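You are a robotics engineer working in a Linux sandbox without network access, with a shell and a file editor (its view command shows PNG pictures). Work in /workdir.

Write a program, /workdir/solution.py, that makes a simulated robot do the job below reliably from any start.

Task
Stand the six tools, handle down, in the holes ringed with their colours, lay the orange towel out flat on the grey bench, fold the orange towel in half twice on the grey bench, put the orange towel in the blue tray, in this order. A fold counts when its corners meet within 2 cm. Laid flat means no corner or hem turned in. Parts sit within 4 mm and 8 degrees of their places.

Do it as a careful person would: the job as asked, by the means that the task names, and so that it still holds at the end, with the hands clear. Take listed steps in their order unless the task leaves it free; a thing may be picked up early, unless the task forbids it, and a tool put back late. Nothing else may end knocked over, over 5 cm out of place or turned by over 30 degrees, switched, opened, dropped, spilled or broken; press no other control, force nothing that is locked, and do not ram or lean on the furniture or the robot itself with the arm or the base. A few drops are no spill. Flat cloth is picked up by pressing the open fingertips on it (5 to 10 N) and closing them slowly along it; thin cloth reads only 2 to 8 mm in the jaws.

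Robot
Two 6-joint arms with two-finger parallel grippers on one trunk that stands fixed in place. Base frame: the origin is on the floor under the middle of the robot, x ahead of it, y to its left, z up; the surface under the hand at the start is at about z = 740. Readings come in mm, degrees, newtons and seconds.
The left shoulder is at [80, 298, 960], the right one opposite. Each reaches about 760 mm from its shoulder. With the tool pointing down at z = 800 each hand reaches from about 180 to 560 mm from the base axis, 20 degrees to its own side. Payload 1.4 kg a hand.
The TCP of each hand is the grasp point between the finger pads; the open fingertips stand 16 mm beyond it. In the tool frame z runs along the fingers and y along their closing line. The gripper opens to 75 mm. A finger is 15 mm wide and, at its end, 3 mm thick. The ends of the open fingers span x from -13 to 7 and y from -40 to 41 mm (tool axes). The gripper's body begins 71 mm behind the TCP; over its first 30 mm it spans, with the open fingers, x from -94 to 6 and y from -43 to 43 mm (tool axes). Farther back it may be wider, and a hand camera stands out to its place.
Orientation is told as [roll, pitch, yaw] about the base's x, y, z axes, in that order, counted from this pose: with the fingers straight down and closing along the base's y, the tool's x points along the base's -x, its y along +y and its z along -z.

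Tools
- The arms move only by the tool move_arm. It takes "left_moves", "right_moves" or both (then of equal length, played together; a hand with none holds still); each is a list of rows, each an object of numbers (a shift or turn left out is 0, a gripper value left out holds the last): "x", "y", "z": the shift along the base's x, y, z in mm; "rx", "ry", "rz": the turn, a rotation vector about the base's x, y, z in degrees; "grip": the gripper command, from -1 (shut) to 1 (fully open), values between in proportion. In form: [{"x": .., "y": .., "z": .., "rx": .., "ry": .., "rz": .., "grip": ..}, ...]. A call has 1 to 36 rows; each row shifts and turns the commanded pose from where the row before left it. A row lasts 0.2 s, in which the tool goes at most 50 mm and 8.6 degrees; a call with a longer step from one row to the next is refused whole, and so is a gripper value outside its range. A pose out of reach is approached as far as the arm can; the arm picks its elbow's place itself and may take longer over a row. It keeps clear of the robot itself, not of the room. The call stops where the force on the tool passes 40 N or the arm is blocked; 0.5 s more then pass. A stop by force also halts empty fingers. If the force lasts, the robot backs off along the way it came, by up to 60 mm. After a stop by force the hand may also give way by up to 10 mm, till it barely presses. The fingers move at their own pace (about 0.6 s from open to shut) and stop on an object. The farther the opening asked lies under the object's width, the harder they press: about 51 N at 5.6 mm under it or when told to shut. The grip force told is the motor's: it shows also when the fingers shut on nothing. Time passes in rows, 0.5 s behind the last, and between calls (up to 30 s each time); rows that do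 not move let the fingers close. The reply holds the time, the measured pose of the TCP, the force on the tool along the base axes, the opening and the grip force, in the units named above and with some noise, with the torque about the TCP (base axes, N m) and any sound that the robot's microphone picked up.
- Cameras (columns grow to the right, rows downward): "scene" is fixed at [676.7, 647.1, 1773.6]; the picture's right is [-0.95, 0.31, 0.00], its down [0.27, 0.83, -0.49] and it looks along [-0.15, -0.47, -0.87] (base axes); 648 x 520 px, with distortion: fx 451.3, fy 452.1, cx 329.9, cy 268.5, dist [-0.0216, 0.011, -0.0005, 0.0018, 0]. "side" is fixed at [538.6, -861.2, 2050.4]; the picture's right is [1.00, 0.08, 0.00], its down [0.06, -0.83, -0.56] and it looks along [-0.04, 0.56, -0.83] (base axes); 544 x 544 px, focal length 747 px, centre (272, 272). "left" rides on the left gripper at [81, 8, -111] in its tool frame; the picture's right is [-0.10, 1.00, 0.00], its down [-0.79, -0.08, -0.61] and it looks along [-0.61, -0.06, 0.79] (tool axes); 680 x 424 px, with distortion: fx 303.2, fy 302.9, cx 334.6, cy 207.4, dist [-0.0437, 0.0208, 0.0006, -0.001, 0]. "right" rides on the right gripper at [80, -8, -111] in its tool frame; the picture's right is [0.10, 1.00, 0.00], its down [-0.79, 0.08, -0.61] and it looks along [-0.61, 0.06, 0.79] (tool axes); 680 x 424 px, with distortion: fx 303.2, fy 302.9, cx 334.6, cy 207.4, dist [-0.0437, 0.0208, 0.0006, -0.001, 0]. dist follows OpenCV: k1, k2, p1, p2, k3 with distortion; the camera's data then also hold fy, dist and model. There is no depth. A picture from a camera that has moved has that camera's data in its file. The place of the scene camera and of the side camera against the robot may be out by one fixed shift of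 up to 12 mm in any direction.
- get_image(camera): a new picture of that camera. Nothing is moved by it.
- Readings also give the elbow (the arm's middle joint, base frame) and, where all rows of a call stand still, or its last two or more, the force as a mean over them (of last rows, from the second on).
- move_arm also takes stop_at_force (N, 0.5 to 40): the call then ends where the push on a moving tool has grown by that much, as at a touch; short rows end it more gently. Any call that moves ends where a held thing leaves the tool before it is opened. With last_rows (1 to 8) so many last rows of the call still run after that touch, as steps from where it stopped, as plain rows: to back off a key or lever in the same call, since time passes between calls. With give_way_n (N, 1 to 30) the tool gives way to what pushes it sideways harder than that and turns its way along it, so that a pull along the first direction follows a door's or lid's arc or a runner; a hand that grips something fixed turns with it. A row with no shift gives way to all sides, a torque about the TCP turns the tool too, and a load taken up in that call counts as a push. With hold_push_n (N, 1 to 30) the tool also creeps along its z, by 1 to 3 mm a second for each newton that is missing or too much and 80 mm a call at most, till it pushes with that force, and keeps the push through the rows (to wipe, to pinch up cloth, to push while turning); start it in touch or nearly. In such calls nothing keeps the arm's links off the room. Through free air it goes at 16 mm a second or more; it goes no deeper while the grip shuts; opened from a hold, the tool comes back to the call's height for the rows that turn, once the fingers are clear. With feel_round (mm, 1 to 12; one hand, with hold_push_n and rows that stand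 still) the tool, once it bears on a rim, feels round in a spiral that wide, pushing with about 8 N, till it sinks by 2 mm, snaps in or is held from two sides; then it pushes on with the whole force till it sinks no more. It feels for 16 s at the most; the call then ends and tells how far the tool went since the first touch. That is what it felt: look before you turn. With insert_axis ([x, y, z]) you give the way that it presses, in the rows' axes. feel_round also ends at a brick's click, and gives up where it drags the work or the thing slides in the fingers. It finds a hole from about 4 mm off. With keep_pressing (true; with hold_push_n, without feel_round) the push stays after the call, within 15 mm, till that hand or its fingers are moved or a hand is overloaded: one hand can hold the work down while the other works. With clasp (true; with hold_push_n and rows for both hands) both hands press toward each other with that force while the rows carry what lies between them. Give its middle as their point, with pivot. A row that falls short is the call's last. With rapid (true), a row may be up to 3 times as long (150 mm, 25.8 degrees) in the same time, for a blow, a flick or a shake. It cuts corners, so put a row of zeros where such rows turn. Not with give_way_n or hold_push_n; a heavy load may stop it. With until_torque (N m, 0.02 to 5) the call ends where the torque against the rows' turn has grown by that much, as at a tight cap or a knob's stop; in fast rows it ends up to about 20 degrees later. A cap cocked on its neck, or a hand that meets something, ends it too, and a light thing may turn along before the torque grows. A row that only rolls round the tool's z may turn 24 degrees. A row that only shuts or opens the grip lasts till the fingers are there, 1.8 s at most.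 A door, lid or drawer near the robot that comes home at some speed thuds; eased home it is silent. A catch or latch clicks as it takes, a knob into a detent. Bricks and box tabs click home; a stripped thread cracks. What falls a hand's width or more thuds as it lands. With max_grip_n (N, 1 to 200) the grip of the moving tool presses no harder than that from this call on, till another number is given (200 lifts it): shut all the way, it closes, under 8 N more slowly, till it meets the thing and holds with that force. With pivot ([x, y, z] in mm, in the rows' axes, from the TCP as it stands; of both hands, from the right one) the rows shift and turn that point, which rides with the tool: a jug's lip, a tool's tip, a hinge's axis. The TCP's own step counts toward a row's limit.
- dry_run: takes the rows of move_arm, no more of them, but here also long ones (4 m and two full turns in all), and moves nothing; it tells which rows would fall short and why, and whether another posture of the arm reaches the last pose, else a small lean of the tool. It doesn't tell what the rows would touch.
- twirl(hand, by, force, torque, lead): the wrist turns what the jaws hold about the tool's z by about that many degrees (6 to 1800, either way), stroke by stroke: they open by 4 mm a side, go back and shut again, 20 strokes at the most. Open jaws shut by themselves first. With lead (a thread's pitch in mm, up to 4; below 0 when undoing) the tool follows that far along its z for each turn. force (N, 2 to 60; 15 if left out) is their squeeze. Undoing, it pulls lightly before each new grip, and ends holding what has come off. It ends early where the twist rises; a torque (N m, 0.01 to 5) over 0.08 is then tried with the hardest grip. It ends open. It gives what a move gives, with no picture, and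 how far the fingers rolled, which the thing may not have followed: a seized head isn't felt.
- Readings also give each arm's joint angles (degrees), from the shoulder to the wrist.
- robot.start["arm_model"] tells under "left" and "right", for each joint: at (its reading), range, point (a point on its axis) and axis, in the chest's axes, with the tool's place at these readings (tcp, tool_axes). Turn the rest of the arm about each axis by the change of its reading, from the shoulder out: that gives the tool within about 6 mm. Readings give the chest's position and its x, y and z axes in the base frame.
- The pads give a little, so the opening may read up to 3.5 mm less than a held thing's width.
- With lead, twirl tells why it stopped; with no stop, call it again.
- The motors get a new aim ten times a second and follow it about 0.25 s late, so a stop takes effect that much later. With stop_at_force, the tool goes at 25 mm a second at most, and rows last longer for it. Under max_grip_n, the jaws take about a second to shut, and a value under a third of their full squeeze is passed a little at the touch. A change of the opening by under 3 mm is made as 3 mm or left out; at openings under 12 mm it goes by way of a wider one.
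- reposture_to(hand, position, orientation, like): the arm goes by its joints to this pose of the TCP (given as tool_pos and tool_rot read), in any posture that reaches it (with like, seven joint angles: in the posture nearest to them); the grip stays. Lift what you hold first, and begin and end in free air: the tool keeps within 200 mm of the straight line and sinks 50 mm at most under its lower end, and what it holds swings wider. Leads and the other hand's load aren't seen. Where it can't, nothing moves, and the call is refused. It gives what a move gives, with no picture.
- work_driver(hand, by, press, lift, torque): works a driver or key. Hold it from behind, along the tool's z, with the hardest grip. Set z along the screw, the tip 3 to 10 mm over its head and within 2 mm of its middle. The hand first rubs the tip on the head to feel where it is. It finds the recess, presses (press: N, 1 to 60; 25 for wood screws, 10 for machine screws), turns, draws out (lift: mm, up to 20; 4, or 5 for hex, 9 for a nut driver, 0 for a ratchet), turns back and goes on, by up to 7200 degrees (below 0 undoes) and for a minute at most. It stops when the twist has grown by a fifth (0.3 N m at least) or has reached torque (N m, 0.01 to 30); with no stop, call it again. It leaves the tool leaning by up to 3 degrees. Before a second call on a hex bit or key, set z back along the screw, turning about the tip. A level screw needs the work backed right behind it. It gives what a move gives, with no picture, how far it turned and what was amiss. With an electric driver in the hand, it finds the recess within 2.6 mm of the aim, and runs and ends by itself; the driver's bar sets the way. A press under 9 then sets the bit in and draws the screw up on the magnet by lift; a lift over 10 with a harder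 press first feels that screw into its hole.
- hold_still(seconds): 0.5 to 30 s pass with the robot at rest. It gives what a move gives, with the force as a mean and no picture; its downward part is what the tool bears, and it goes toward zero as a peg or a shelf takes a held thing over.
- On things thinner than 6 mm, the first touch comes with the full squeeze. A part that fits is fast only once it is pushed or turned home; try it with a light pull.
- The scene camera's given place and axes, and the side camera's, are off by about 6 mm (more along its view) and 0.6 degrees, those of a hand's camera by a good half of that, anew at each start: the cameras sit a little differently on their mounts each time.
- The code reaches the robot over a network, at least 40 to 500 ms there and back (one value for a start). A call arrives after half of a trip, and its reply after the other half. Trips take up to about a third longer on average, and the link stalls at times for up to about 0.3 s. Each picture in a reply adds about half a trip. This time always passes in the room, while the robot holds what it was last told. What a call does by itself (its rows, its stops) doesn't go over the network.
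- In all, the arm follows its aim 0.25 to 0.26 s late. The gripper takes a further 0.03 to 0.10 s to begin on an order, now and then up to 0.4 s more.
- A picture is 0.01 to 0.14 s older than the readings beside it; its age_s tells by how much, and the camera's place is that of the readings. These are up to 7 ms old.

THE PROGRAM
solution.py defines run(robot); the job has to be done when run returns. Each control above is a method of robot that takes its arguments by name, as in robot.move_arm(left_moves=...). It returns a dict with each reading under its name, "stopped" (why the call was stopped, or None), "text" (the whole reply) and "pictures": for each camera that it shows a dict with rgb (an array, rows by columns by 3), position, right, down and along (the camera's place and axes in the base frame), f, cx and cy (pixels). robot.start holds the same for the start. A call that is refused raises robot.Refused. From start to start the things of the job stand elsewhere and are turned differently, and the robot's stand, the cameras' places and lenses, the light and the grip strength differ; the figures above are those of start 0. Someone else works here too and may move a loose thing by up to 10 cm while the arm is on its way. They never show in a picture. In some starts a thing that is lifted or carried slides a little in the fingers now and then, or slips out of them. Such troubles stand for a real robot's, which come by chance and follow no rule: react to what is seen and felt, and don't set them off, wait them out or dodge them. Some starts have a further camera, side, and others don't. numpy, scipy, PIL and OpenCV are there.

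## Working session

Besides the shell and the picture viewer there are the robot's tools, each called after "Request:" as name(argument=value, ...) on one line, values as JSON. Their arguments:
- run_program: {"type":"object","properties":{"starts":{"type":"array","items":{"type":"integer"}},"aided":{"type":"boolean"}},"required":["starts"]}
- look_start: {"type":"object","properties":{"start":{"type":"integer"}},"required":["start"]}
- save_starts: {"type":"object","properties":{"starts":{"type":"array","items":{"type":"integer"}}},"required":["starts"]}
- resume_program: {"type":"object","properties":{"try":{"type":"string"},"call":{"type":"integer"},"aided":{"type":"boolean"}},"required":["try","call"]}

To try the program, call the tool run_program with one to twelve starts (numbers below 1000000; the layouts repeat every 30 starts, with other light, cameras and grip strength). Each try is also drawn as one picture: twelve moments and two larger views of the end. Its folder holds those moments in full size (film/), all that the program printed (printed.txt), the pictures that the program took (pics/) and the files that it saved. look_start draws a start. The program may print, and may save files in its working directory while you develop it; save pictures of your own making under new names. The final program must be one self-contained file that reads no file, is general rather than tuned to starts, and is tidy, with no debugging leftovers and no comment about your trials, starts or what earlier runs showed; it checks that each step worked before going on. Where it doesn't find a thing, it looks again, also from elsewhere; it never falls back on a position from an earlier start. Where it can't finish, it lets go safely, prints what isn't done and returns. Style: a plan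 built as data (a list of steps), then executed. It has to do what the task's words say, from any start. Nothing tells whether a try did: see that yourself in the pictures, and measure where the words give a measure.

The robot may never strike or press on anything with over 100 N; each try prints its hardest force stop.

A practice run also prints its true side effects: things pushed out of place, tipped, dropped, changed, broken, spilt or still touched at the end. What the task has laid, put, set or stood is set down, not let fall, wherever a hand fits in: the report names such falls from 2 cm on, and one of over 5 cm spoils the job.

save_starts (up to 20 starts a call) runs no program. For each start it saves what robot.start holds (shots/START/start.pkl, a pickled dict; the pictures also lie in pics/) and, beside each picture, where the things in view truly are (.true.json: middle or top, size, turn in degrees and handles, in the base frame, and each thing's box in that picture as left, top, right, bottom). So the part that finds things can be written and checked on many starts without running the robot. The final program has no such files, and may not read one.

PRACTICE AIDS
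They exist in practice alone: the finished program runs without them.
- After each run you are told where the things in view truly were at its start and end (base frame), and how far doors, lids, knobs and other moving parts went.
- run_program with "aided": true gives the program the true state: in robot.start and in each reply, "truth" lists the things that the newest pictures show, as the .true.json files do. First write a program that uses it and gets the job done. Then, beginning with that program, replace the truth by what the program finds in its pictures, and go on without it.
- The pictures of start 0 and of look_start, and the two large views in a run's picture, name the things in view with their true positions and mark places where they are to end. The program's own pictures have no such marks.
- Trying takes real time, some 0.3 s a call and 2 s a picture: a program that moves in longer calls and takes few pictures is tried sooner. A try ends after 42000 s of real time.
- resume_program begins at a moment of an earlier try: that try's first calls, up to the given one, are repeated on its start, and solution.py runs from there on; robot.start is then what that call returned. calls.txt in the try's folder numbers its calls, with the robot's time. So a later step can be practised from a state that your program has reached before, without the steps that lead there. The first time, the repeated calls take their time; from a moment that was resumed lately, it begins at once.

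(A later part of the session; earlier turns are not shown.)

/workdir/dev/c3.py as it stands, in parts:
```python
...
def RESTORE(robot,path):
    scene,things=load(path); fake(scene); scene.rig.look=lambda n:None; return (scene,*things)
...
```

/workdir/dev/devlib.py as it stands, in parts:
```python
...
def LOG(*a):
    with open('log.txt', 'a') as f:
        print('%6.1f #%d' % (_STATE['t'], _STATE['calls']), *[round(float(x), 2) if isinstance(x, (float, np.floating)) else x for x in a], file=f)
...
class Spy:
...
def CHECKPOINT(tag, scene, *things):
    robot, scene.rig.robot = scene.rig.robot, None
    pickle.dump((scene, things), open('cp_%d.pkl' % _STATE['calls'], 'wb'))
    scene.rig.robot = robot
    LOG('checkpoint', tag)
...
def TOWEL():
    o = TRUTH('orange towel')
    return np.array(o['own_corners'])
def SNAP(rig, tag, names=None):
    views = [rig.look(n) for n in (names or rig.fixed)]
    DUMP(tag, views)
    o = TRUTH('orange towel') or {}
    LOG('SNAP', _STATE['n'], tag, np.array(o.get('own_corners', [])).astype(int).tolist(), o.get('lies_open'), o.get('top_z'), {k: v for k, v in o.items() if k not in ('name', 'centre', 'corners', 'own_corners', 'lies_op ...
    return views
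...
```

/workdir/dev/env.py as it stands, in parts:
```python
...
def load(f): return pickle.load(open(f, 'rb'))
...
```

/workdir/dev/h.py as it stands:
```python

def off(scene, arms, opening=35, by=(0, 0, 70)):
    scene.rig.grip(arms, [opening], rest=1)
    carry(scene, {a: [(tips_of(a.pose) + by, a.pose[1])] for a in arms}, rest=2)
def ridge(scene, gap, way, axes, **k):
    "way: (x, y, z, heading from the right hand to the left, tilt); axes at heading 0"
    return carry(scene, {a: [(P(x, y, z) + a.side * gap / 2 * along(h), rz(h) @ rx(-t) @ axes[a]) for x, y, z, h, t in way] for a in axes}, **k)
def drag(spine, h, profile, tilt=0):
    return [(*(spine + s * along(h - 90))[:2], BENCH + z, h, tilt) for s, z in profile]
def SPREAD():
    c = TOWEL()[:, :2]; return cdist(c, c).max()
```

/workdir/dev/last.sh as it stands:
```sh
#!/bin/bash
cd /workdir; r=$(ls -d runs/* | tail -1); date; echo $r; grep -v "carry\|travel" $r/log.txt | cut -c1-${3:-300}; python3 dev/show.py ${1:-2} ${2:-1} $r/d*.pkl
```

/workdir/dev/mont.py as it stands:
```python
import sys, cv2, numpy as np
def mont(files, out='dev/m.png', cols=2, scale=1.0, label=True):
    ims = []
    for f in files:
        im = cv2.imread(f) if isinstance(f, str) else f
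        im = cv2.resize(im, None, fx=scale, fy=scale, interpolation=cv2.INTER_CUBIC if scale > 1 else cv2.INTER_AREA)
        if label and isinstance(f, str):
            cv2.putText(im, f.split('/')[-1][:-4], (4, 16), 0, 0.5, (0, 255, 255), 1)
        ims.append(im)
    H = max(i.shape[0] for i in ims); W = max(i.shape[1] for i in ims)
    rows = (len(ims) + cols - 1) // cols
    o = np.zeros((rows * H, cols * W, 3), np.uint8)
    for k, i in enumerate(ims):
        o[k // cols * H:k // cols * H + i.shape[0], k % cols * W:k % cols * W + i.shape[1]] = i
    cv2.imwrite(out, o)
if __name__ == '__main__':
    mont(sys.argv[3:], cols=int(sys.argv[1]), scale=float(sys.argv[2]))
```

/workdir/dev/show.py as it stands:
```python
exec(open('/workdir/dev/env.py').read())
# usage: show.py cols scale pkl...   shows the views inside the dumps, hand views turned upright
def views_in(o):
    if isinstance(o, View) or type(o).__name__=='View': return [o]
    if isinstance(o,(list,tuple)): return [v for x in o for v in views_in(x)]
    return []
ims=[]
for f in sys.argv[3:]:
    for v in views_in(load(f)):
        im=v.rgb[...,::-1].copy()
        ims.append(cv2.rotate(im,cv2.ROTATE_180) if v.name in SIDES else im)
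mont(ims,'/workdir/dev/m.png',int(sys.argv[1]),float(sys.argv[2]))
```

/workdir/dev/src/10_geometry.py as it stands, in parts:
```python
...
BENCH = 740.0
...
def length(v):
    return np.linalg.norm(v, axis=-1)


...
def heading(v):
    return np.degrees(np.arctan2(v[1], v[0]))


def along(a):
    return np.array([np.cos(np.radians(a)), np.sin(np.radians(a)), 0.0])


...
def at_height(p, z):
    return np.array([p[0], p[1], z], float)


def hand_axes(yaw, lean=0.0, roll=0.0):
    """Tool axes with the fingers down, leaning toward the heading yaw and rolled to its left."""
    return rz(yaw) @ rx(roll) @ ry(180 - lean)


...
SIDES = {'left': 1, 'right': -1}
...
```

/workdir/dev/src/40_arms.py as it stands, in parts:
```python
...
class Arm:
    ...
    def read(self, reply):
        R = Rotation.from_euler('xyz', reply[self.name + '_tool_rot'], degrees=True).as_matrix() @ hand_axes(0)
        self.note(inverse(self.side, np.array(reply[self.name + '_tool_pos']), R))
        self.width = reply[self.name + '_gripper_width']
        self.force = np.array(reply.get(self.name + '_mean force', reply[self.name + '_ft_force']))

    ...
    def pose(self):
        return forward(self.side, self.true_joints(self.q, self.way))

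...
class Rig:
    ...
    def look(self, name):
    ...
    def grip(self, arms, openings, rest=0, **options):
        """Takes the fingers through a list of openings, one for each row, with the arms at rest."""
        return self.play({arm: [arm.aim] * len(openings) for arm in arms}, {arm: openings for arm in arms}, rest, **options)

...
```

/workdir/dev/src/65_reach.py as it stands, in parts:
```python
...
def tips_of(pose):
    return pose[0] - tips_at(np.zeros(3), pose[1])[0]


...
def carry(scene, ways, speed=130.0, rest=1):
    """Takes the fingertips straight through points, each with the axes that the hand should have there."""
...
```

View /workdir/dev/m.png

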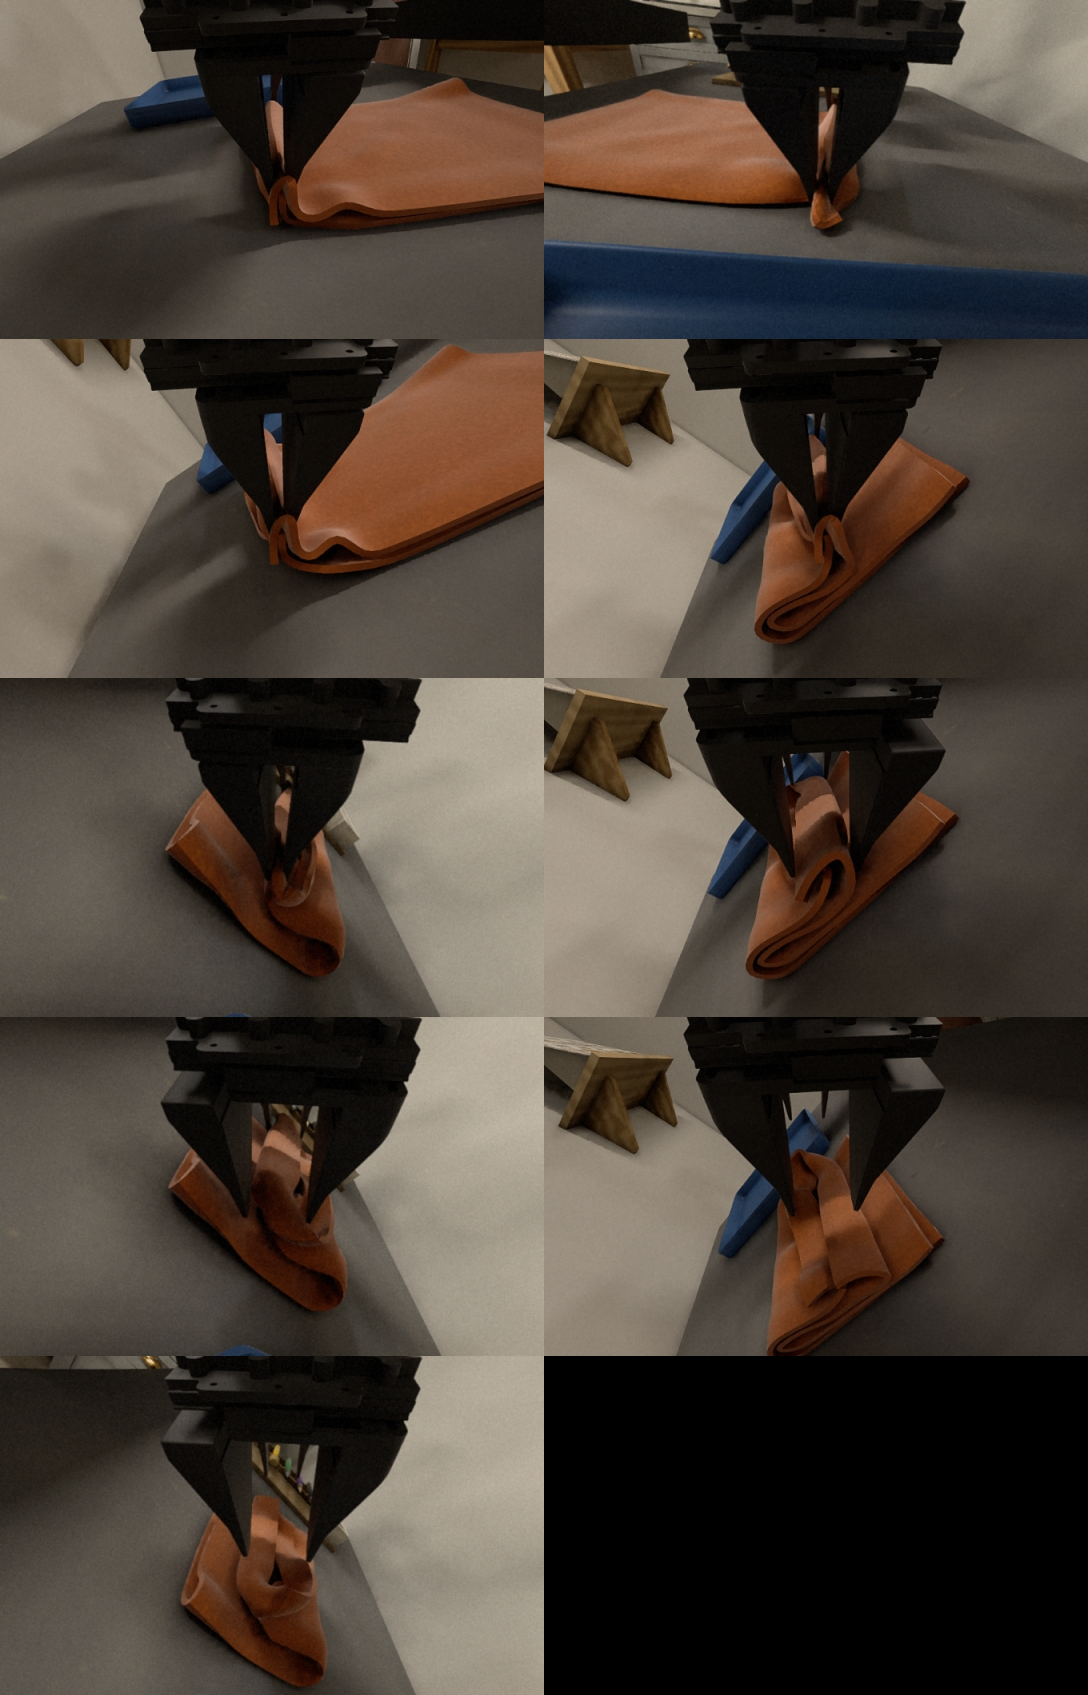

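```bash
cd /workdir; cat dev/build.sh; dev/build.sh dev/t4.py; tail -3 solution.py
```

```text
#!/bin/bash
# usage: build.sh main.py
cd /workdir; cat dev/src/[0-8]*.py dev/devlib.py dev/h.py "$1" > solution.py && python3 -c "
import ast;ast.parse(open('/workdir/solution.py').read())" && date
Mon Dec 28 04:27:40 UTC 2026
    SNAP(rig, 'off', ['left', 'right'])
    LOG(SPREAD())
    CHECKPOINT('off', scene)
```

Request:
resume_program(try="runs/034_start6", call=123, aided=true)

```text
start 6: the program ran to its end; ended at 238 s after 13 calls; force stops 0; side effects: none; picture: runs/037_start6/film.png
truly, at the start (base frame, mm): tool stand middle [601.0, 297.0, 772.0], turned -96.0 degrees; red mop brush middle [318.0, 330.0, 770.0], turned -6.0 degrees; blue ball stylus middle [361.0, 327.0, 770.0], turned -6.0 degrees; yellow sponge stick middle [403.0, 322.0, 770.0], turned -6.0 degrees; green rubber shaper middle [447.0, 320.0, 770.0], turned -6.0 degrees; purple liner brush middle [489.0, 312.0, 770.0], turned -6.0 degrees; black hole punch middle [532.0, 307.0, 770.0], turned -6.0 degrees; orange towel middle [459.0, 23.0, 762.0], its own corners [[385.0, 69.0, 743.0], [453.0, -39.0, 745.0], [578.0, -75.0, 747.0], [444.0, 84.0, 764.0]], 30% lying open; grey bench top [480.0, 15.0, 740.0], turned -90.0 degrees; blue tray top [511.0, -317.0, 744.0], turned -91.0 degrees; tool board middle [466.0, 312.0, 754.0], turned -96.0 degrees
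truly, at the end (base frame, mm): tool stand middle [601.0, 297.0, 772.0], turned -96.0 degrees; red mop brush middle [318.0, 330.0, 770.0], turned -6.0 degrees; blue ball stylus middle [361.0, 327.0, 770.0], turned -6.0 degrees; yellow sponge stick middle [403.0, 322.0, 770.0], turned -6.0 degrees; green rubber shaper middle [447.0, 320.0, 770.0], turned -6.0 degrees; purple liner brush middle [489.0, 312.0, 770.0], turned -6.0 degrees; black hole punch middle [532.0, 307.0, 770.0], turned -6.0 degrees; orange towel middle [407.0, -32.0, 757.0], its own corners [[516.0, 40.0, 743.0], [462.0, 40.0, 755.0], [487.0, 44.0, 752.0], [469.0, 50.0, 743.0]], 26% lying open; grey bench top [480.0, 15.0, 740.0], turned -90.0 degrees; blue tray top [511.0, -317.0, 744.0], turned -91.0 degrees; blue tray middle [511.0, -317.0, 755.0], turned -91.0 degrees; tool board middle [466.0, 312.0, 754.0], turned -96.0 degrees
```

```bash
cd /workdir; dev/last.sh 2 0.8
```

```text
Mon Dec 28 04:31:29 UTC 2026
runs/037_start6
 224.3 #125 SNAP 1 hang [[600, 32, 786], [573, 28, 1026], [576, 31, 1027], [570, 33, 798]] 0.09 1061.0 {}
 228.6 #128 SNAP 2 lower [[516, 40, 743], [343, 64, 848], [346, 67, 848], [469, 51, 743]] 0.29 878.0 {}
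 228.6 #128 checkpoint lower
 228.6 #128 end at -8.36
 232.4 #131 SNAP 3 down [[518, 39, 743], [455, 45, 761], [458, 48, 760], [471, 50, 743]] 0.25 794.0 {}
 232.4 #131 63.29 [(array([450.7,  22.9, 763.7]), 6.7), (array([ 428.5, -117.1,  763.5]), 6.9)]
 232.4 #131 checkpoint down
 235.7 #133 SNAP 4 open [[516, 40, 743], [462, 40, 755], [487, 44, 752], [469, 50, 743]] 0.26 794.0 {}
 237.9 #136 SNAP 5 off [[516, 40, 743], [462, 40, 755], [487, 44, 752], [469, 50, 743]] 0.26 794.0 {}
 237.9 #136 54.0
 237.9 #136 checkpoint off
```

View /workdir/dev/m.png

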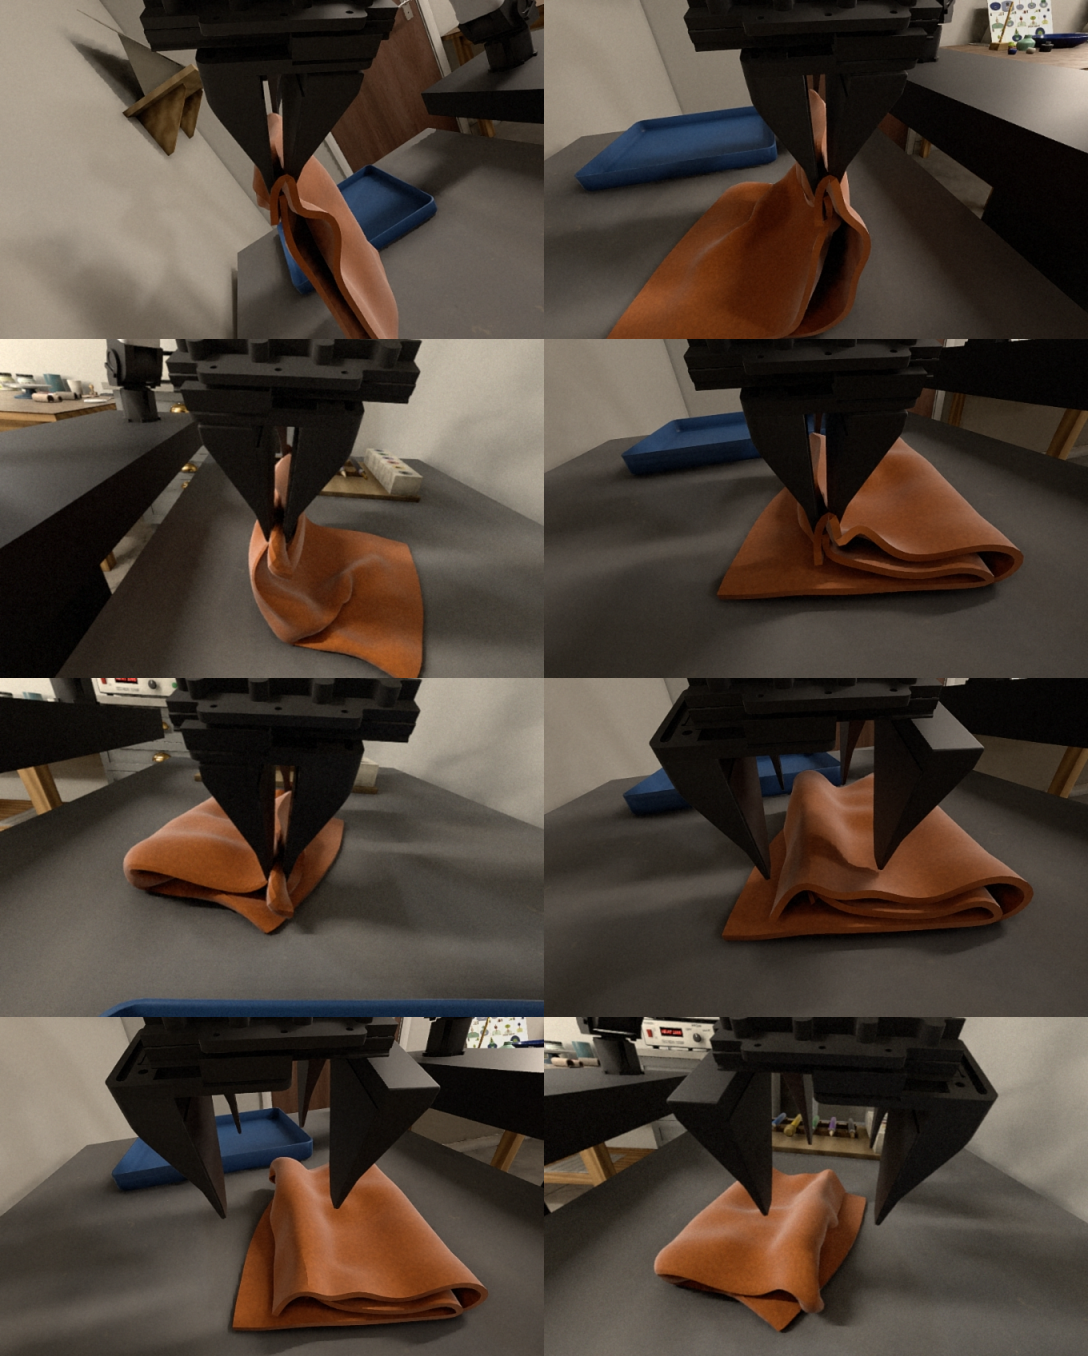

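```bash
cd /workdir; cat > dev/z.py <<'E'
exec(open('/workdir/dev/env.py').read())
# z.py out-scale file:index:x0:y0:x1:y1 ...
ims=[]
for a in sys.argv[3:]:
    f,i,*b=a.split(':'); v=load(glob.glob(f)[0])[int(i)]; im=v.rgb[...,::-1].copy()
    if v.name in SIDES: im=cv2.rotate(im,cv2.ROTATE_180)
    x0,y0,x1,y1=map(int,b); im=im[y0:y1,x0:x1]
    im=np.clip(im.astype(np.float32)*1.5,0,255).astype(np.uint8)
    ims.append(cv2.resize(im,None,fx=float(sys.argv[2]),fy=float(sys.argv[2]),interpolation=cv2.INTER_CUBIC))
mont(ims,'/workdir/dev/m.png',int(sys.argv[1]),1)
E
python3 dev/z.py 1 3 'runs/037_start6/d003*:0:200:170:620:350' 'runs/037_start6/d004*:0:210:150:630:330' 'runs/035_start6/d003*:0:150:150:570:330'
```

```text
(no output)
```

View /workdir/dev/m.png

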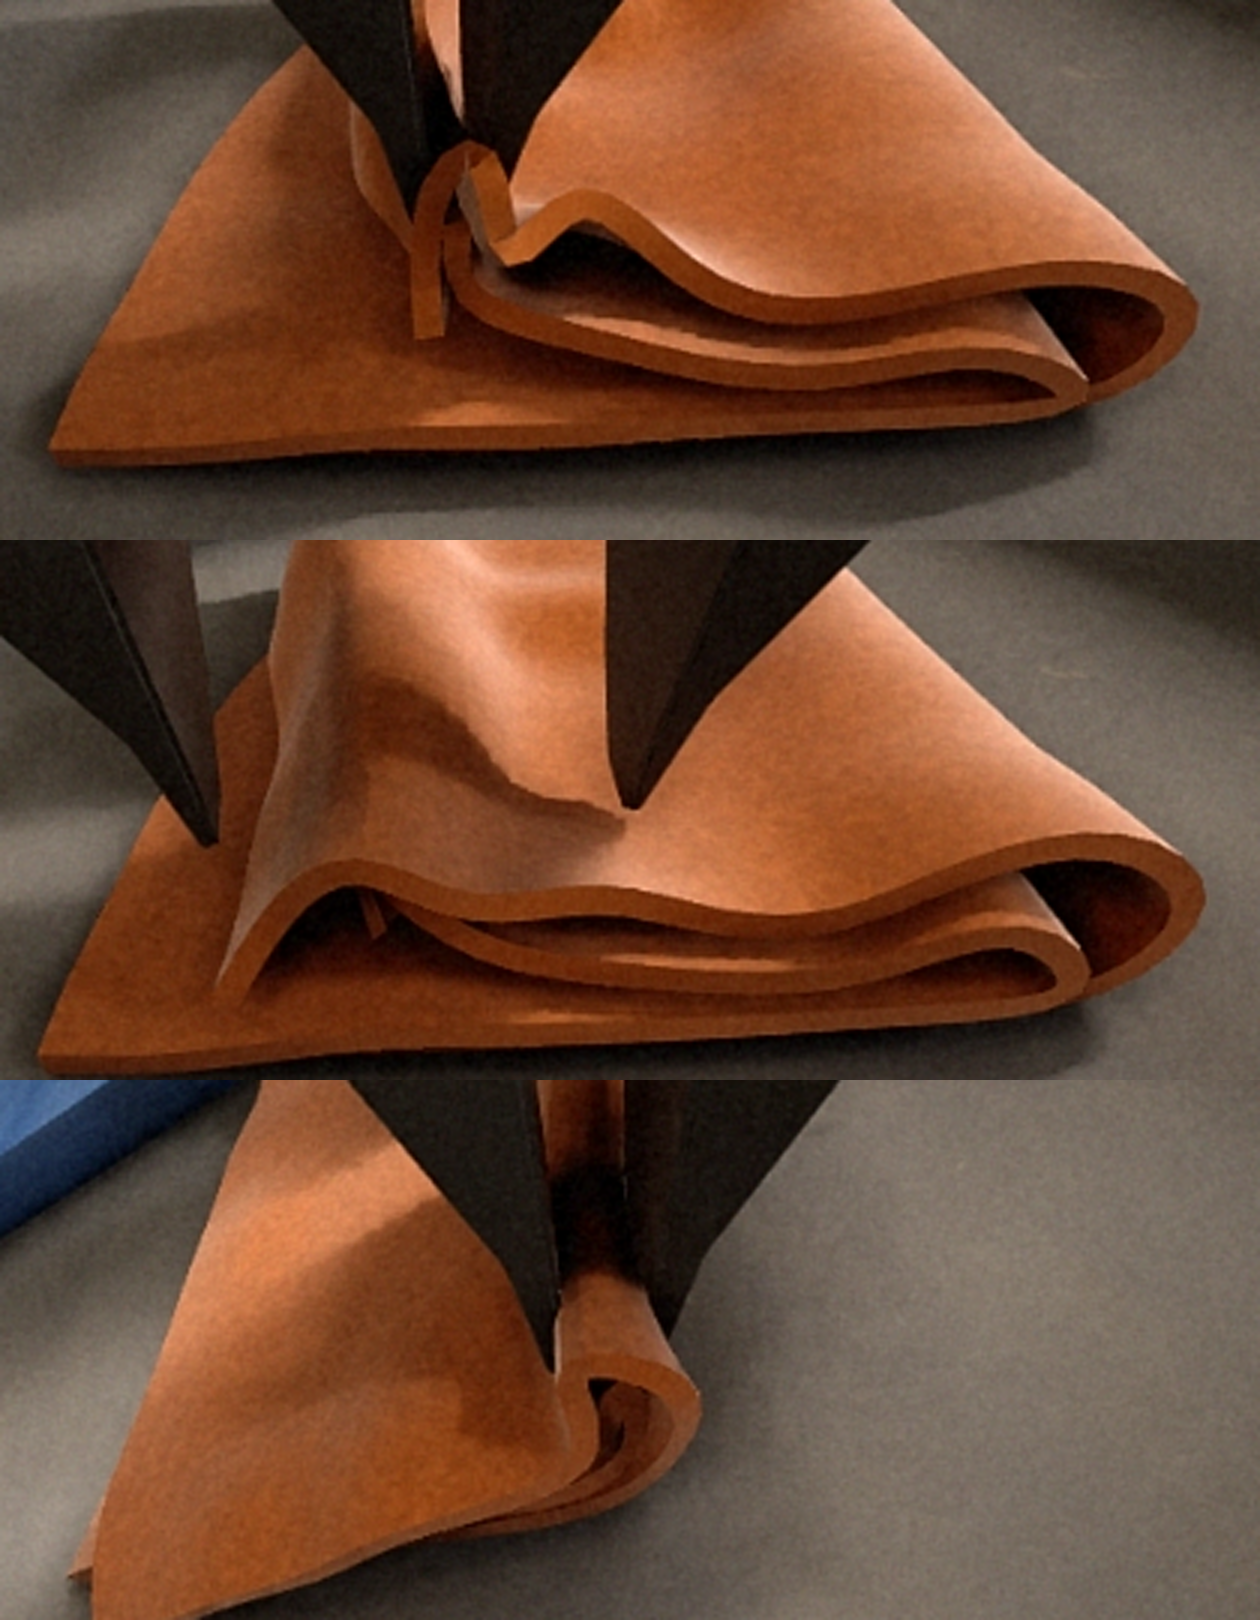

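```bash
cd /workdir; for r in runs/02[2-9]* runs/03[0-5]*; do echo $r; grep -h "SNAP\|shut \[" $r/log.txt | cut -c14-170; done 2>/dev/null | head -120; python3 - <<'E'
import json,glob,numpy as np
for n in range(0,20,3):
    t=json.load(open(glob.glob('/workdir/shots/%d/pics/*scene.true.json'%n)[0]))
    print([o for o in t['things'] if 'towel' in o['name']])
E
```

```text
runs/022_start6
AP 1 flat [[246, 138, 743], [264, -150, 750], [679, -123, 743], [648, 172, 747]] 1.0 752.0 {}
 shut [ 4.2 -6.5  2.5] [ 0.8  1.3 12.8] 0.0 [7.3 4.1 0.5] [-1.2 -0.9  5.6] 4.8
NAP 2 over [[189, -85, 743], [329, -128, 871], [568, -195, 746], [511, 91, 747]] 0.68 891.0 {}
NAP 3 down [[309, -76, 745], [525, -173, 757], [584, -191, 743], [509, 93, 747]] 0.51 785.0 {}
NAP 4 off [[309, -76, 745], [569, -175, 775], [584, -191, 743], [509, 93, 747]] 0.52 786.0 {}
runs/023_start6
NAP 6 up [[237, 138, 743], [285, -129, 761], [672, -122, 743], [644, 173, 747]] 0.99 780.0 {}
NAP 12 up [[261, 120, 767], [280, -102, 773], [652, -115, 743], [626, 179, 747]] 0.96 795.0 {}
NAP 18 up [[265, 112, 760], [276, -106, 762], [635, -112, 743], [613, 182, 747]] 0.92 794.0 {}
runs/024_start6
 shut [-2.2  3.4  3.1] [-2.9  3.1  9.1] 3.8 [-1.1 -5.1  0.3] [-2.4 -2.5  5.4] 4.4
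NAP 1 shut [[288, 101, 741], [303, -110, 741], [676, -123, 743], [647, 172, 747]] 0.95 766.0 {}
NAP 2 over [[323, 92, 841], [332, -108, 854], [512, -172, 743], [496, 123, 747]] 0.56 883.0 {}
NAP 3 down [[429, 62, 751], [456, -129, 753], [513, -172, 743], [495, 122, 748]] 0.51 783.0 {}
NAP 4 open [[419, 63, 751], [455, -129, 752], [513, -172, 743], [491, 121, 748]] 0.51 791.0 {}
NAP 5 off [[479, 85, 785], [514, -172, 749], [513, -172, 743], [492, 123, 748]] 0.51 785.0 {}
runs/025_start6
NAP 1 corner [[479, 86, 784], [514, -172, 749], [513, -172, 743], [492, 123, 748]] 0.51 784.0 {}
 shut [-0.5  1.1  1.7] [-1.1 -1.   8.9] 8.4
NAP 2 shut [[478, 83, 772], [502, -161, 749], [501, -162, 743], [486, 111, 747]] 0.43 781.0 {}
NAP 3 up [[488, 65, 759], [501, -139, 750], [501, -140, 743], [493, 88, 747]] 0.36 834.0 {}
NAP 4 up [[477, -38, 825], [457, -113, 836], [477, -91, 823], [471, -53, 782]] 0.11 979.0 {}
NAP 5 down [[486, 32, 743], [505, -20, 761], [499, -22, 746], [484, 13, 743]] 0.23 800.0 {}
NAP 6 off [[486, 32, 743], [507, -26, 752], [503, -28, 743], [485, 12, 744]] 0.27 791.0 {}
runs/026_start6
 shut [ 1.5 -2.3  2.3] [-3.8  1.5  6.6] 6.7 [-1.4  1.4 -0.3] [1.1 0.6 2.2] 6.9
NAP 1 shut [[277, 140, 743], [299, -154, 750], [643, -128, 743], [615, 167, 747]] 0.85 762.0 {}
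NAP 2 hang [[569, 136, 766], [551, -139, 768], [565, -146, 769], [587, 132, 767]] 0.1 959.0 {}
NAP 3 down [[480, 135, 744], [459, -158, 743], [474, -163, 743], [490, 131, 747]] 0.46 774.0 {}
NAP 4 half [[482, 133, 744], [459, -159, 743], [474, -164, 743], [492, 130, 747]] 0.5 766.0 {}
runs/027_start6
 shut [ 0.6 -1.   2.5] [-2.1 -1.7  6.4] 9.0
NAP 1 shut [[479, 104, 744], [447, -141, 743], [460, -148, 743], [489, 100, 746]] 0.39 780.0 {}
NAP 2 hang [[442, -1, 768], [401, -37, 763], [454, -41, 774], [459, -2, 779]] 0.12 933.0 {}
NAP 3 hang [[461, 129, 777], [421, 88, 765], [474, 86, 779], [476, 126, 789]] 0.12 937.0 {}
NAP 4 down [[458, 124, 743], [432, 88, 743], [469, 80, 743], [470, 113, 749]] 0.13 898.0 {}
NAP 5 down [[472, 106, 743], [438, 81, 743], [480, 57, 743], [482, 92, 743]] 0.15 881.0 {}
NAP 6 down [[481, 73, 743], [422, 78, 743], [485, 23, 743], [492, 59, 743]] 0.17 866.0 {}
NAP 7 down [[474, 41, 743], [406, 36, 759], [500, -9, 744], [489, 34, 743]] 0.23 799.0 {}
NAP 8 down [[468, 28, 743], [405, 18, 764], [499, -21, 744], [483, 21, 743]] 0.24 793.0 {}
NAP 9 quarter [[476, 28, 743], [408, 22, 755], [503, -23, 744], [491, 20, 743]] 0.26 782.0 {}
runs/028_start6
NAP 1 tray [[482, 133, 744], [459, -159, 743], [474, -164, 743], [492, 130, 747]] 0.5 766.0 {}
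NAP 2 tray [[482, 133, 744], [459, -159, 743], [474, -164, 743], [492, 130, 747]] 0.5 766.0 {}
NAP 3 tray [[482, 133, 744], [459, -159, 743], [474, -164, 743], [492, 130, 747]] 0.5 766.0 {}
runs/029_start6
 shut [ 5.6 -4.5  3.5] [-1.5 -0.1  6.5] 4.4 [-1.7  0.5 -1.7] [-2.9  0.3  3.8] 3.8
NAP 1 shut [[274, 143, 743], [289, -150, 750], [659, -125, 743], [626, 170, 747]] 0.9 764.0 {}
NAP 2 hang [[395, 155, 777], [612, -37, 761], [620, -32, 765], [448, 200, 776]] 0.11 964.0 {}
NAP 3 half [[367, 155, 743], [576, -55, 743], [582, -51, 747], [373, 159, 750]] 0.51 765.0 {}
 shut [ 4.3 -2.8  3.7] [-2.3  0.5  9.8] 9.0 [0.7 6.5 1. ] [-1.5 -1.6  4.8] 7.1
NAP 4 shut [[389, 145, 743], [560, -29, 743], [565, -26, 748], [400, 143, 750]] 0.42 777.0 {}
NAP 5 hang [[529, 65, 751], [534, 71, 787], [555, 77, 797], [506, 83, 780]] 0.1 934.0 {}
NAP 6 down [[473, 65, 745], [452, 71, 760], [454, 73, 765], [410, 75, 743]] 0.24 789.0 {}
NAP 7 quarter [[480, 62, 745], [459, 69, 759], [460, 71, 765], [416, 73, 743]] 0.28 776.0 {}
runs/030_start6
NAP 1 hang [[697, 64, 743], [714, 68, 778], [730, 88, 804], [693, 76, 761]] 0.1 911.0 {}
NAP 2 down [[590, 70, 743], [558, 78, 753], [542, 91, 757], [558, 84, 743]] 0.29 777.0 {}
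NAP 3 hang [[657, 65, 750], [673, 64, 784], [703, 85, 808], [651, 79, 774]] 0.12 924.0 {}
NAP 4 down [[591, 70, 743], [561, 77, 753], [547, 90, 757], [555, 83, 743]] 0.28 782.0 {}
NAP 5 down [[593, 69, 743], [561, 78, 753], [543, 92, 757], [560, 82, 743]] 0.29 777.0 {}
NAP 6 quarter [[595, 68, 743], [563, 77, 753], [545, 92, 756], [562, 82, 743]] 0.3 776.0 {}
runs/031_start6
NAP 1 hang [[698, 65, 752], [694, 73, 788], [698, 88, 812], [666, 78, 772]] 0.09 922.0 {}
NAP 2 down [[586, 73, 745], [555, 79, 753], [540, 91, 757], [558, 83, 743]] 0.28 779.0 {}
NAP 3 hang [[714, 64, 757], [705, 72, 791], [702, 86, 814], [679, 78, 774]] 0.1 926.0 {}
NAP 4 down [[584, 74, 745], [553, 80, 753], [535, 93, 757], [555, 85, 743]] 0.28 780.0 {}
runs/032_start6
 shut [ 2.6 -2.5  2.4] [-2.5  1.  14.2] 5.0 [5.6 4.  1.6] [-1.5 -1.9 12.2] 4.0
NAP 1 shut [[389, 147, 743], [564, -22, 743], [567, -19, 747], [396, 148, 751]] 0.44 769.0 {}
NAP 2 hang [[467, 61, 770], [461, 49, 773], [478, 59, 802], [464, 68, 785]] 0.12 931.0 {}
NAP 3 down [[528, 84, 743], [527, 75, 749], [503, 93, 749], [497, 87, 743]] 0.25 784.0 {}
runs/033_start6
NAP 1 half [[247, 73, 743], [542, 39, 743], [545, 44, 748], [252, 77, 751]] 0.49 767.0 {}
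runs/034_start6
 shut [15.7 -4.1  9.6] [ 5.  -0.9  9.4] 8.0 [14.7 -0.1  0.9] [4.7 1.  5.5] 7.6
NAP 1 shut [[266, 78, 743], [503, 43, 746], [506, 47, 748], [271, 82, 751]] 0.43 775.0 {}
NAP 2 pulled [[348, 68, 743], [578, 35, 769], [581, 39, 771], [356, 72, 750]] 0.42 804.0 {}
NAP 3 down [[337, 65, 743], [418, 61, 768], [418, 65, 772], [345, 70, 750]] 0.26 784.0 {}
NAP 4 open [[337, 65, 743], [428, 56, 767], [424, 65, 777], [345, 70, 750]] 0.27 788.0 {}
NAP 5 off [[333, 64, 743], [433, 58, 770], [398, 70, 779], [341, 70, 750]] 0.27 803.0 {}
runs/035_start6
 shut [ 2.9 -2.8  3.7] [ 0.1  0.3 18.7] 14.1 [ 0.2 -0.2 -0.2] [ 0.2 -0.1 14.7] 9.2
NAP 1 shut [[269, 68, 743], [512, 50, 743], [515, 54, 748], [281, 71, 753]] 0.41 778.0 {}
NAP 2 hang [[393, 38, 757], [397, 49, 791], [405, 56, 796], [381, 47, 781]] 0.09 942.0 {}
NAP 3 down [[507, 12, 743], [482, 31, 750], [478, 43, 754], [480, 21, 743]] 0.26 783.0 {}
[{'name': 'orange towel', 'centre': [507.0, 21.0, 763.0], 'corners': [[497.0, 146.0, 757.0], [415.0, 34.0, 758.0], [472.0, -79.0, 755.0], [633.0, -57.0, 745.0]], 'top_z': 806.0, 'own_corners': [[436.0, 70.0, 743.0], [503.0, -39.0, 745.0], [629.0, -75.0, 748.0], [480.0, 72.0, 772.0]], 'lies_open': 0.28, 'box': [268, 208, 355, 285]}]
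[{'name': 'orange towel', 'centre': [459.0, -77.0, 762.0], 'corners': [[465.0, 59.0, 758.0], [365.0, -68.0, 758.0], [422.0, -179.0, 755.0], [578.0, -175.0, 747.0]], 'top_z': 806.0, 'own_corners': [[385.0, -31.0, 743.0], [453.0, -139.0, 745.0], [578.0, -175.0, 747.0], [444.0, -16.0, 764.0]], 'lies_open': 0.3, 'box': [317, 231, 422, 346]}]
[{'name': 'orange towel', 'centre': [459.0, 23.0, 762.0], 'corners': [[465.0, 159.0, 758.0], [365.0, 32.0, 758.0], [422.0, -79.0, 755.0], [578.0, -75.0, 747.0]], 'top_z': 806.0, 'own_corners': [[385.0, 69.0, 743.0], [453.0, -39.0, 745.0], [578.0, -75.0, 747.0], [444.0, 84.0, 764.0]], 'lies_open': 0.3, 'box': [315, 232, 419, 340]}]
[{'name': 'orange towel', 'centre': [509.0, -27.0, 762.0], 'corners': [[515.0, 109.0, 758.0], [415.0, -18.0, 758.0], [472.0, -129.0, 755.0], [628.0, -125.0, 747.0]], 'top_z': 806.0, 'own_corners': [[435.0, 19.0, 743.0], [503.0, -89.0, 745.0], [628.0, -125.0, 747.0], [494.0, 34.0, 764.0]], 'lies_open': 0.3, 'box': [330, 215, 429, 289]}]
[{'name': 'orange towel', 'centre': [457.0, 21.0, 763.0], 'corners': [[447.0, 147.0, 756.0], [365.0, 34.0, 758.0], [422.0, -79.0, 755.0], [583.0, -56.0, 745.0]], 'top_z': 806.0, 'own_corners': [[386.0, 70.0, 743.0], [453.0, -39.0, 745.0], [578.0, -74.0, 747.0], [430.0, 72.0, 772.0]], 'lies_open': 0.28, 'box': [243, 208, 329, 273]}]
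[{'name': 'orange towel', 'centre': [509.0, -27.0, 762.0], 'corners': [[515.0, 109.0, 758.0], [415.0, -18.0, 758.0], [472.0, -129.0, 755.0], [628.0, -125.0, 747.0]], 'top_z': 806.0, 'own_corners': [[435.0, 19.0, 743.0], [503.0, -89.0, 745.0], [628.0, -125.0, 747.0], [494.0, 34.0, 764.0]], 'lies_open': 0.3, 'box': [321, 233, 426, 340]}]
[{'name': 'orange towel', 'centre': [509.0, -27.0, 762.0], 'corners': [[515.0, 109.0, 758.0], [415.0, -18.0, 758.0], [472.0, -129.0, 755.0], [628.0, -125.0, 747.0]], 'top_z': 806.0, 'own_corners': [[435.0, 19.0, 743.0], [503.0, -89.0, 745.0], [628.0, -125.0, 747.0], [494.0, 34.0, 764.0]], 'lies_open': 0.3, 'box': [307, 214, 404, 312]}]
```

```bash
cd /workdir; cat > dev/t4.py <<'E'
def run(robot):
    robot = Spy(robot)
    scene, = RESTORE(robot, '/workdir/runs/034_start6/cp_123.pkl'); rig = scene.rig; L, R = rig.left, rig.right
    y = heading(tips_of(L.pose) - tips_of(R.pose)); gap = length(tips_of(L.pose) - tips_of(R.pose)) + 6
    m = (tips_of(L.pose) + tips_of(R.pose)) / 2
    axes = {L: hand_axes(180, 20), R: hand_axes(0, 22)}
    ridge(scene, gap, drag(m, y, [(10, 25), (90, 25), (80, 45)]), axes, speed=110, rest=2)
    rig.look('scene')
    c = TOWEL(); end = at_height((c[0] + c[3]) / 2 - 99 * along(y), BENCH)
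    LOG(c, end)
    ridge(scene, gap, drag(end, y, [(205, 80), (150, 100)]) + drag(end, y, [(100, 80), (75, 55)], -15), axes, speed=100, rest=3)
    SNAP(rig, 'over', ['left'])
    CHECKPOINT('over', scene)
    c = TOWEL(); end = at_height((c[0] + c[3]) / 2 - 99 * along(y), BENCH)
    ridge(scene, gap, drag(end, y, [(54, 24)], 0), axes, speed=60, rest=3)
    SNAP(rig, 'down', ['left', 'right'])
    LOG(SPREAD(), [(tips_of(a.pose), a.width) for a in axes])
    CHECKPOINT('down', scene)
    rig.grip([L, R], [20, 35, 50, 60], rest=2)
    SNAP(rig, 'open', ['left'])
    ridge(scene, gap, drag(end, y, [(15, 25)], 0), axes, speed=50, rest=1)
    SNAP(rig, 'sweep', ['left'])
    ridge(scene, gap, drag(end, y, [(-45, 25)], 0), axes, speed=50, rest=1)
    carry(scene, {a: [(tips_of(a.pose) + [50, 0, 55], a.pose[1])] for a in axes}, rest=4)
    SNAP(rig, 'off', ['left', 'right'])
    LOG(SPREAD())
    CHECKPOINT('off', scene)
E
dev/build.sh dev/t4.py
```

```text
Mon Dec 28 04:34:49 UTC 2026
```

Request:
resume_program(try="runs/034_start6", call=123, aided=true)

```text
start 6: the program ran to its end; ended at 239 s after 15 calls; force stops 0; side effects: none; picture: runs/038_start6/film.png
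truly, at the start (base frame, mm): tool stand middle [601.0, 297.0, 772.0], turned -96.0 degrees; red mop brush middle [318.0, 330.0, 770.0], turned -6.0 degrees; blue ball stylus middle [361.0, 327.0, 770.0], turned -6.0 degrees; yellow sponge stick middle [403.0, 322.0, 770.0], turned -6.0 degrees; green rubber shaper middle [447.0, 320.0, 770.0], turned -6.0 degrees; purple liner brush middle [489.0, 312.0, 770.0], turned -6.0 degrees; black hole punch middle [532.0, 307.0, 770.0], turned -6.0 degrees; orange towel middle [459.0, 23.0, 762.0], its own corners [[385.0, 69.0, 743.0], [453.0, -39.0, 745.0], [578.0, -75.0, 747.0], [444.0, 84.0, 764.0]], 30% lying open; grey bench top [480.0, 15.0, 740.0], turned -90.0 degrees; blue tray top [511.0, -317.0, 744.0], turned -91.0 degrees; tool board middle [466.0, 312.0, 754.0], turned -96.0 degrees
truly, at the end (base frame, mm): tool stand middle [601.0, 297.0, 772.0], turned -96.0 degrees; red mop brush middle [318.0, 330.0, 770.0], turned -6.0 degrees; blue ball stylus middle [361.0, 327.0, 770.0], turned -6.0 degrees; yellow sponge stick middle [403.0, 322.0, 770.0], turned -6.0 degrees; green rubber shaper middle [447.0, 320.0, 770.0], turned -6.0 degrees; purple liner brush middle [489.0, 312.0, 770.0], turned -6.0 degrees; black hole punch middle [532.0, 307.0, 770.0], turned -6.0 degrees; orange towel middle [348.0, -17.0, 751.0], its own corners [[265.0, 53.0, 743.0], [273.0, 57.0, 773.0], [235.0, 59.0, 746.0], [269.0, 60.0, 747.0]], 30% lying open; grey bench top [480.0, 15.0, 740.0], turned -90.0 degrees; blue tray top [511.0, -317.0, 744.0], turned -91.0 degrees; tool board middle [466.0, 312.0, 754.0], turned -96.0 degrees; blue tray middle [511.0, -317.0, 755.0], turned -91.0 degrees
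```

```bash
cd /workdir; dev/last.sh 2 0.8
```

```text
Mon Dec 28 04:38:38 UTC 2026
runs/038_start6
 222.0 #125 [[352.  73. 743.]
 [577.  31. 769.]
 [580.  35. 770.]
 [360.  77. 750.]] [343.2 -23.2 740. ]
 226.6 #127 SNAP 1 over [[349, 73, 743], [437, 61, 791], [440, 64, 790], [357, 77, 750]] 0.25 818.0 {}
 226.6 #127 checkpoint over
 229.3 #130 SNAP 2 down [[344, 77, 743], [415, 63, 765], [418, 66, 764], [352, 80, 750]] 0.24 795.0 {}
 229.3 #130 74.81 [(array([411.2,  40.2, 769. ]), 6.9), (array([ 388.8, -102.7,  767. ]), 7.1)]
 229.3 #130 checkpoint down
 232.7 #132 SNAP 3 open [[344, 77, 743], [428, 63, 766], [428, 69, 778], [352, 81, 751]] 0.24 790.0 {}
 234.6 #134 SNAP 4 sweep [[318, 71, 743], [389, 72, 766], [375, 75, 782], [325, 76, 752]] 0.25 787.0 {}
 239.0 #138 SNAP 5 off [[265, 53, 743], [273, 57, 773], [235, 59, 746], [269, 60, 747]] 0.3 780.0 {}
 239.0 #138 38.05
 239.0 #138 checkpoint off
```

View /workdir/dev/m.png

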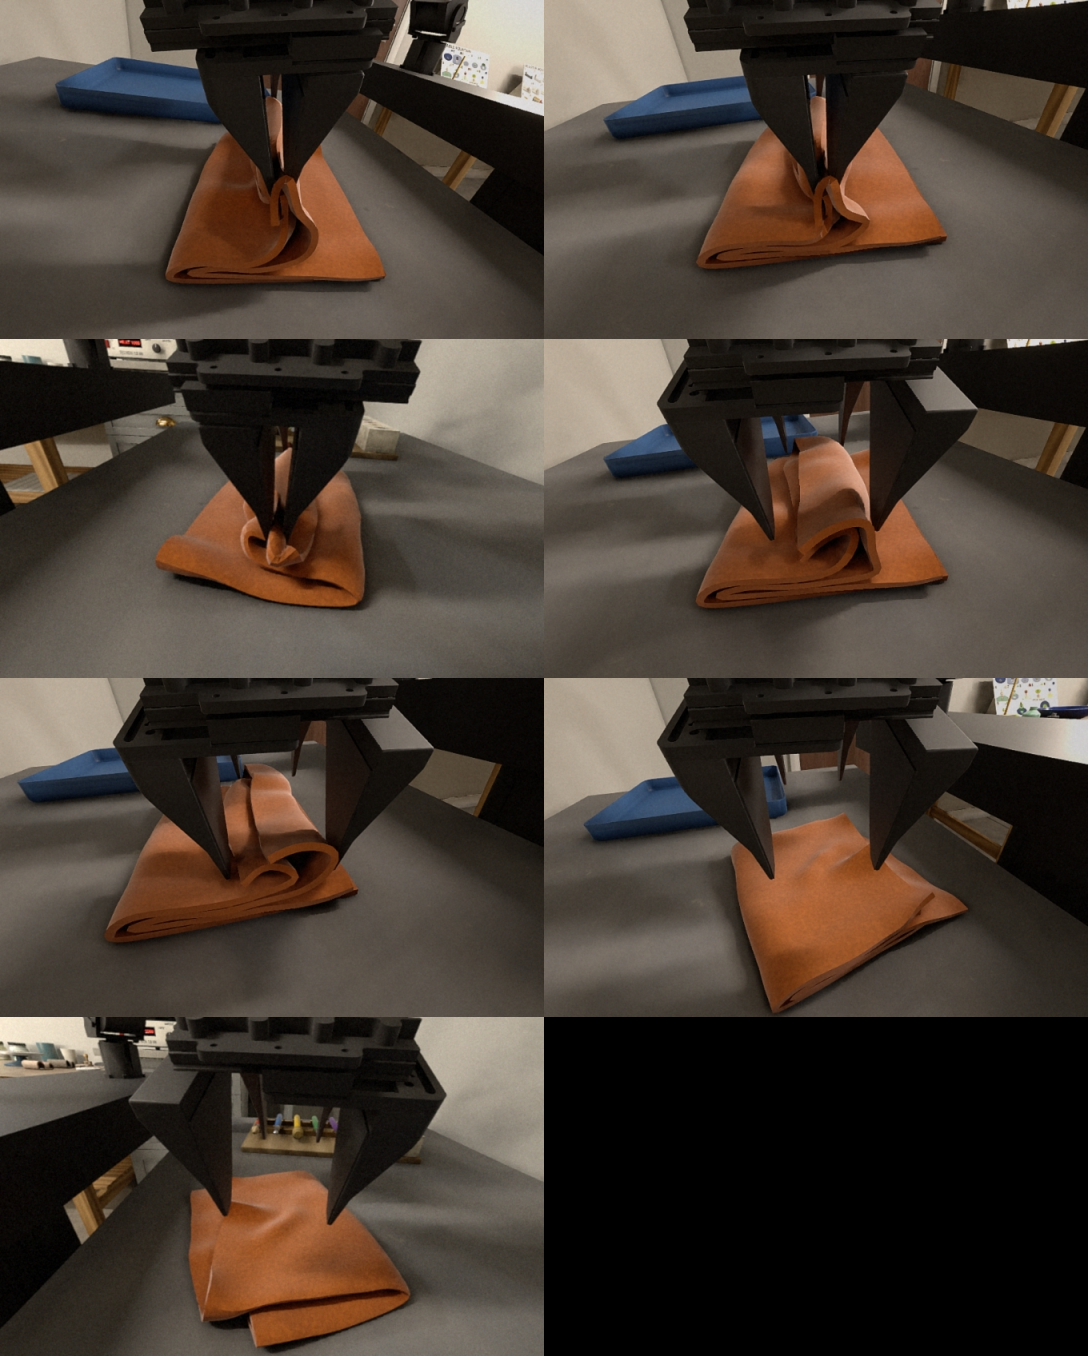

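```bash
cd /workdir; python3 dev/z.py 2 2 'runs/035_start6/d001*:0:170:150:490:330' 'runs/035_start6/d002*:0:170:190:490:370' 'runs/029_start6/d004*:0:170:150:490:330' 'runs/029_start6/d005*:0:170:190:490:370'  'runs/032_start6/d001*:0:170:150:490:330' 'runs/032_start6/d002*:0:170:190:490:370' || python3 - <<'E'
exec(open('/workdir/dev/env.py').read())
for f in glob.glob('runs/029_start6/d*')+glob.glob('runs/032_start6/d*'): print(f,[v.name for v in load(f)])
E
```

```text
(no output)
```

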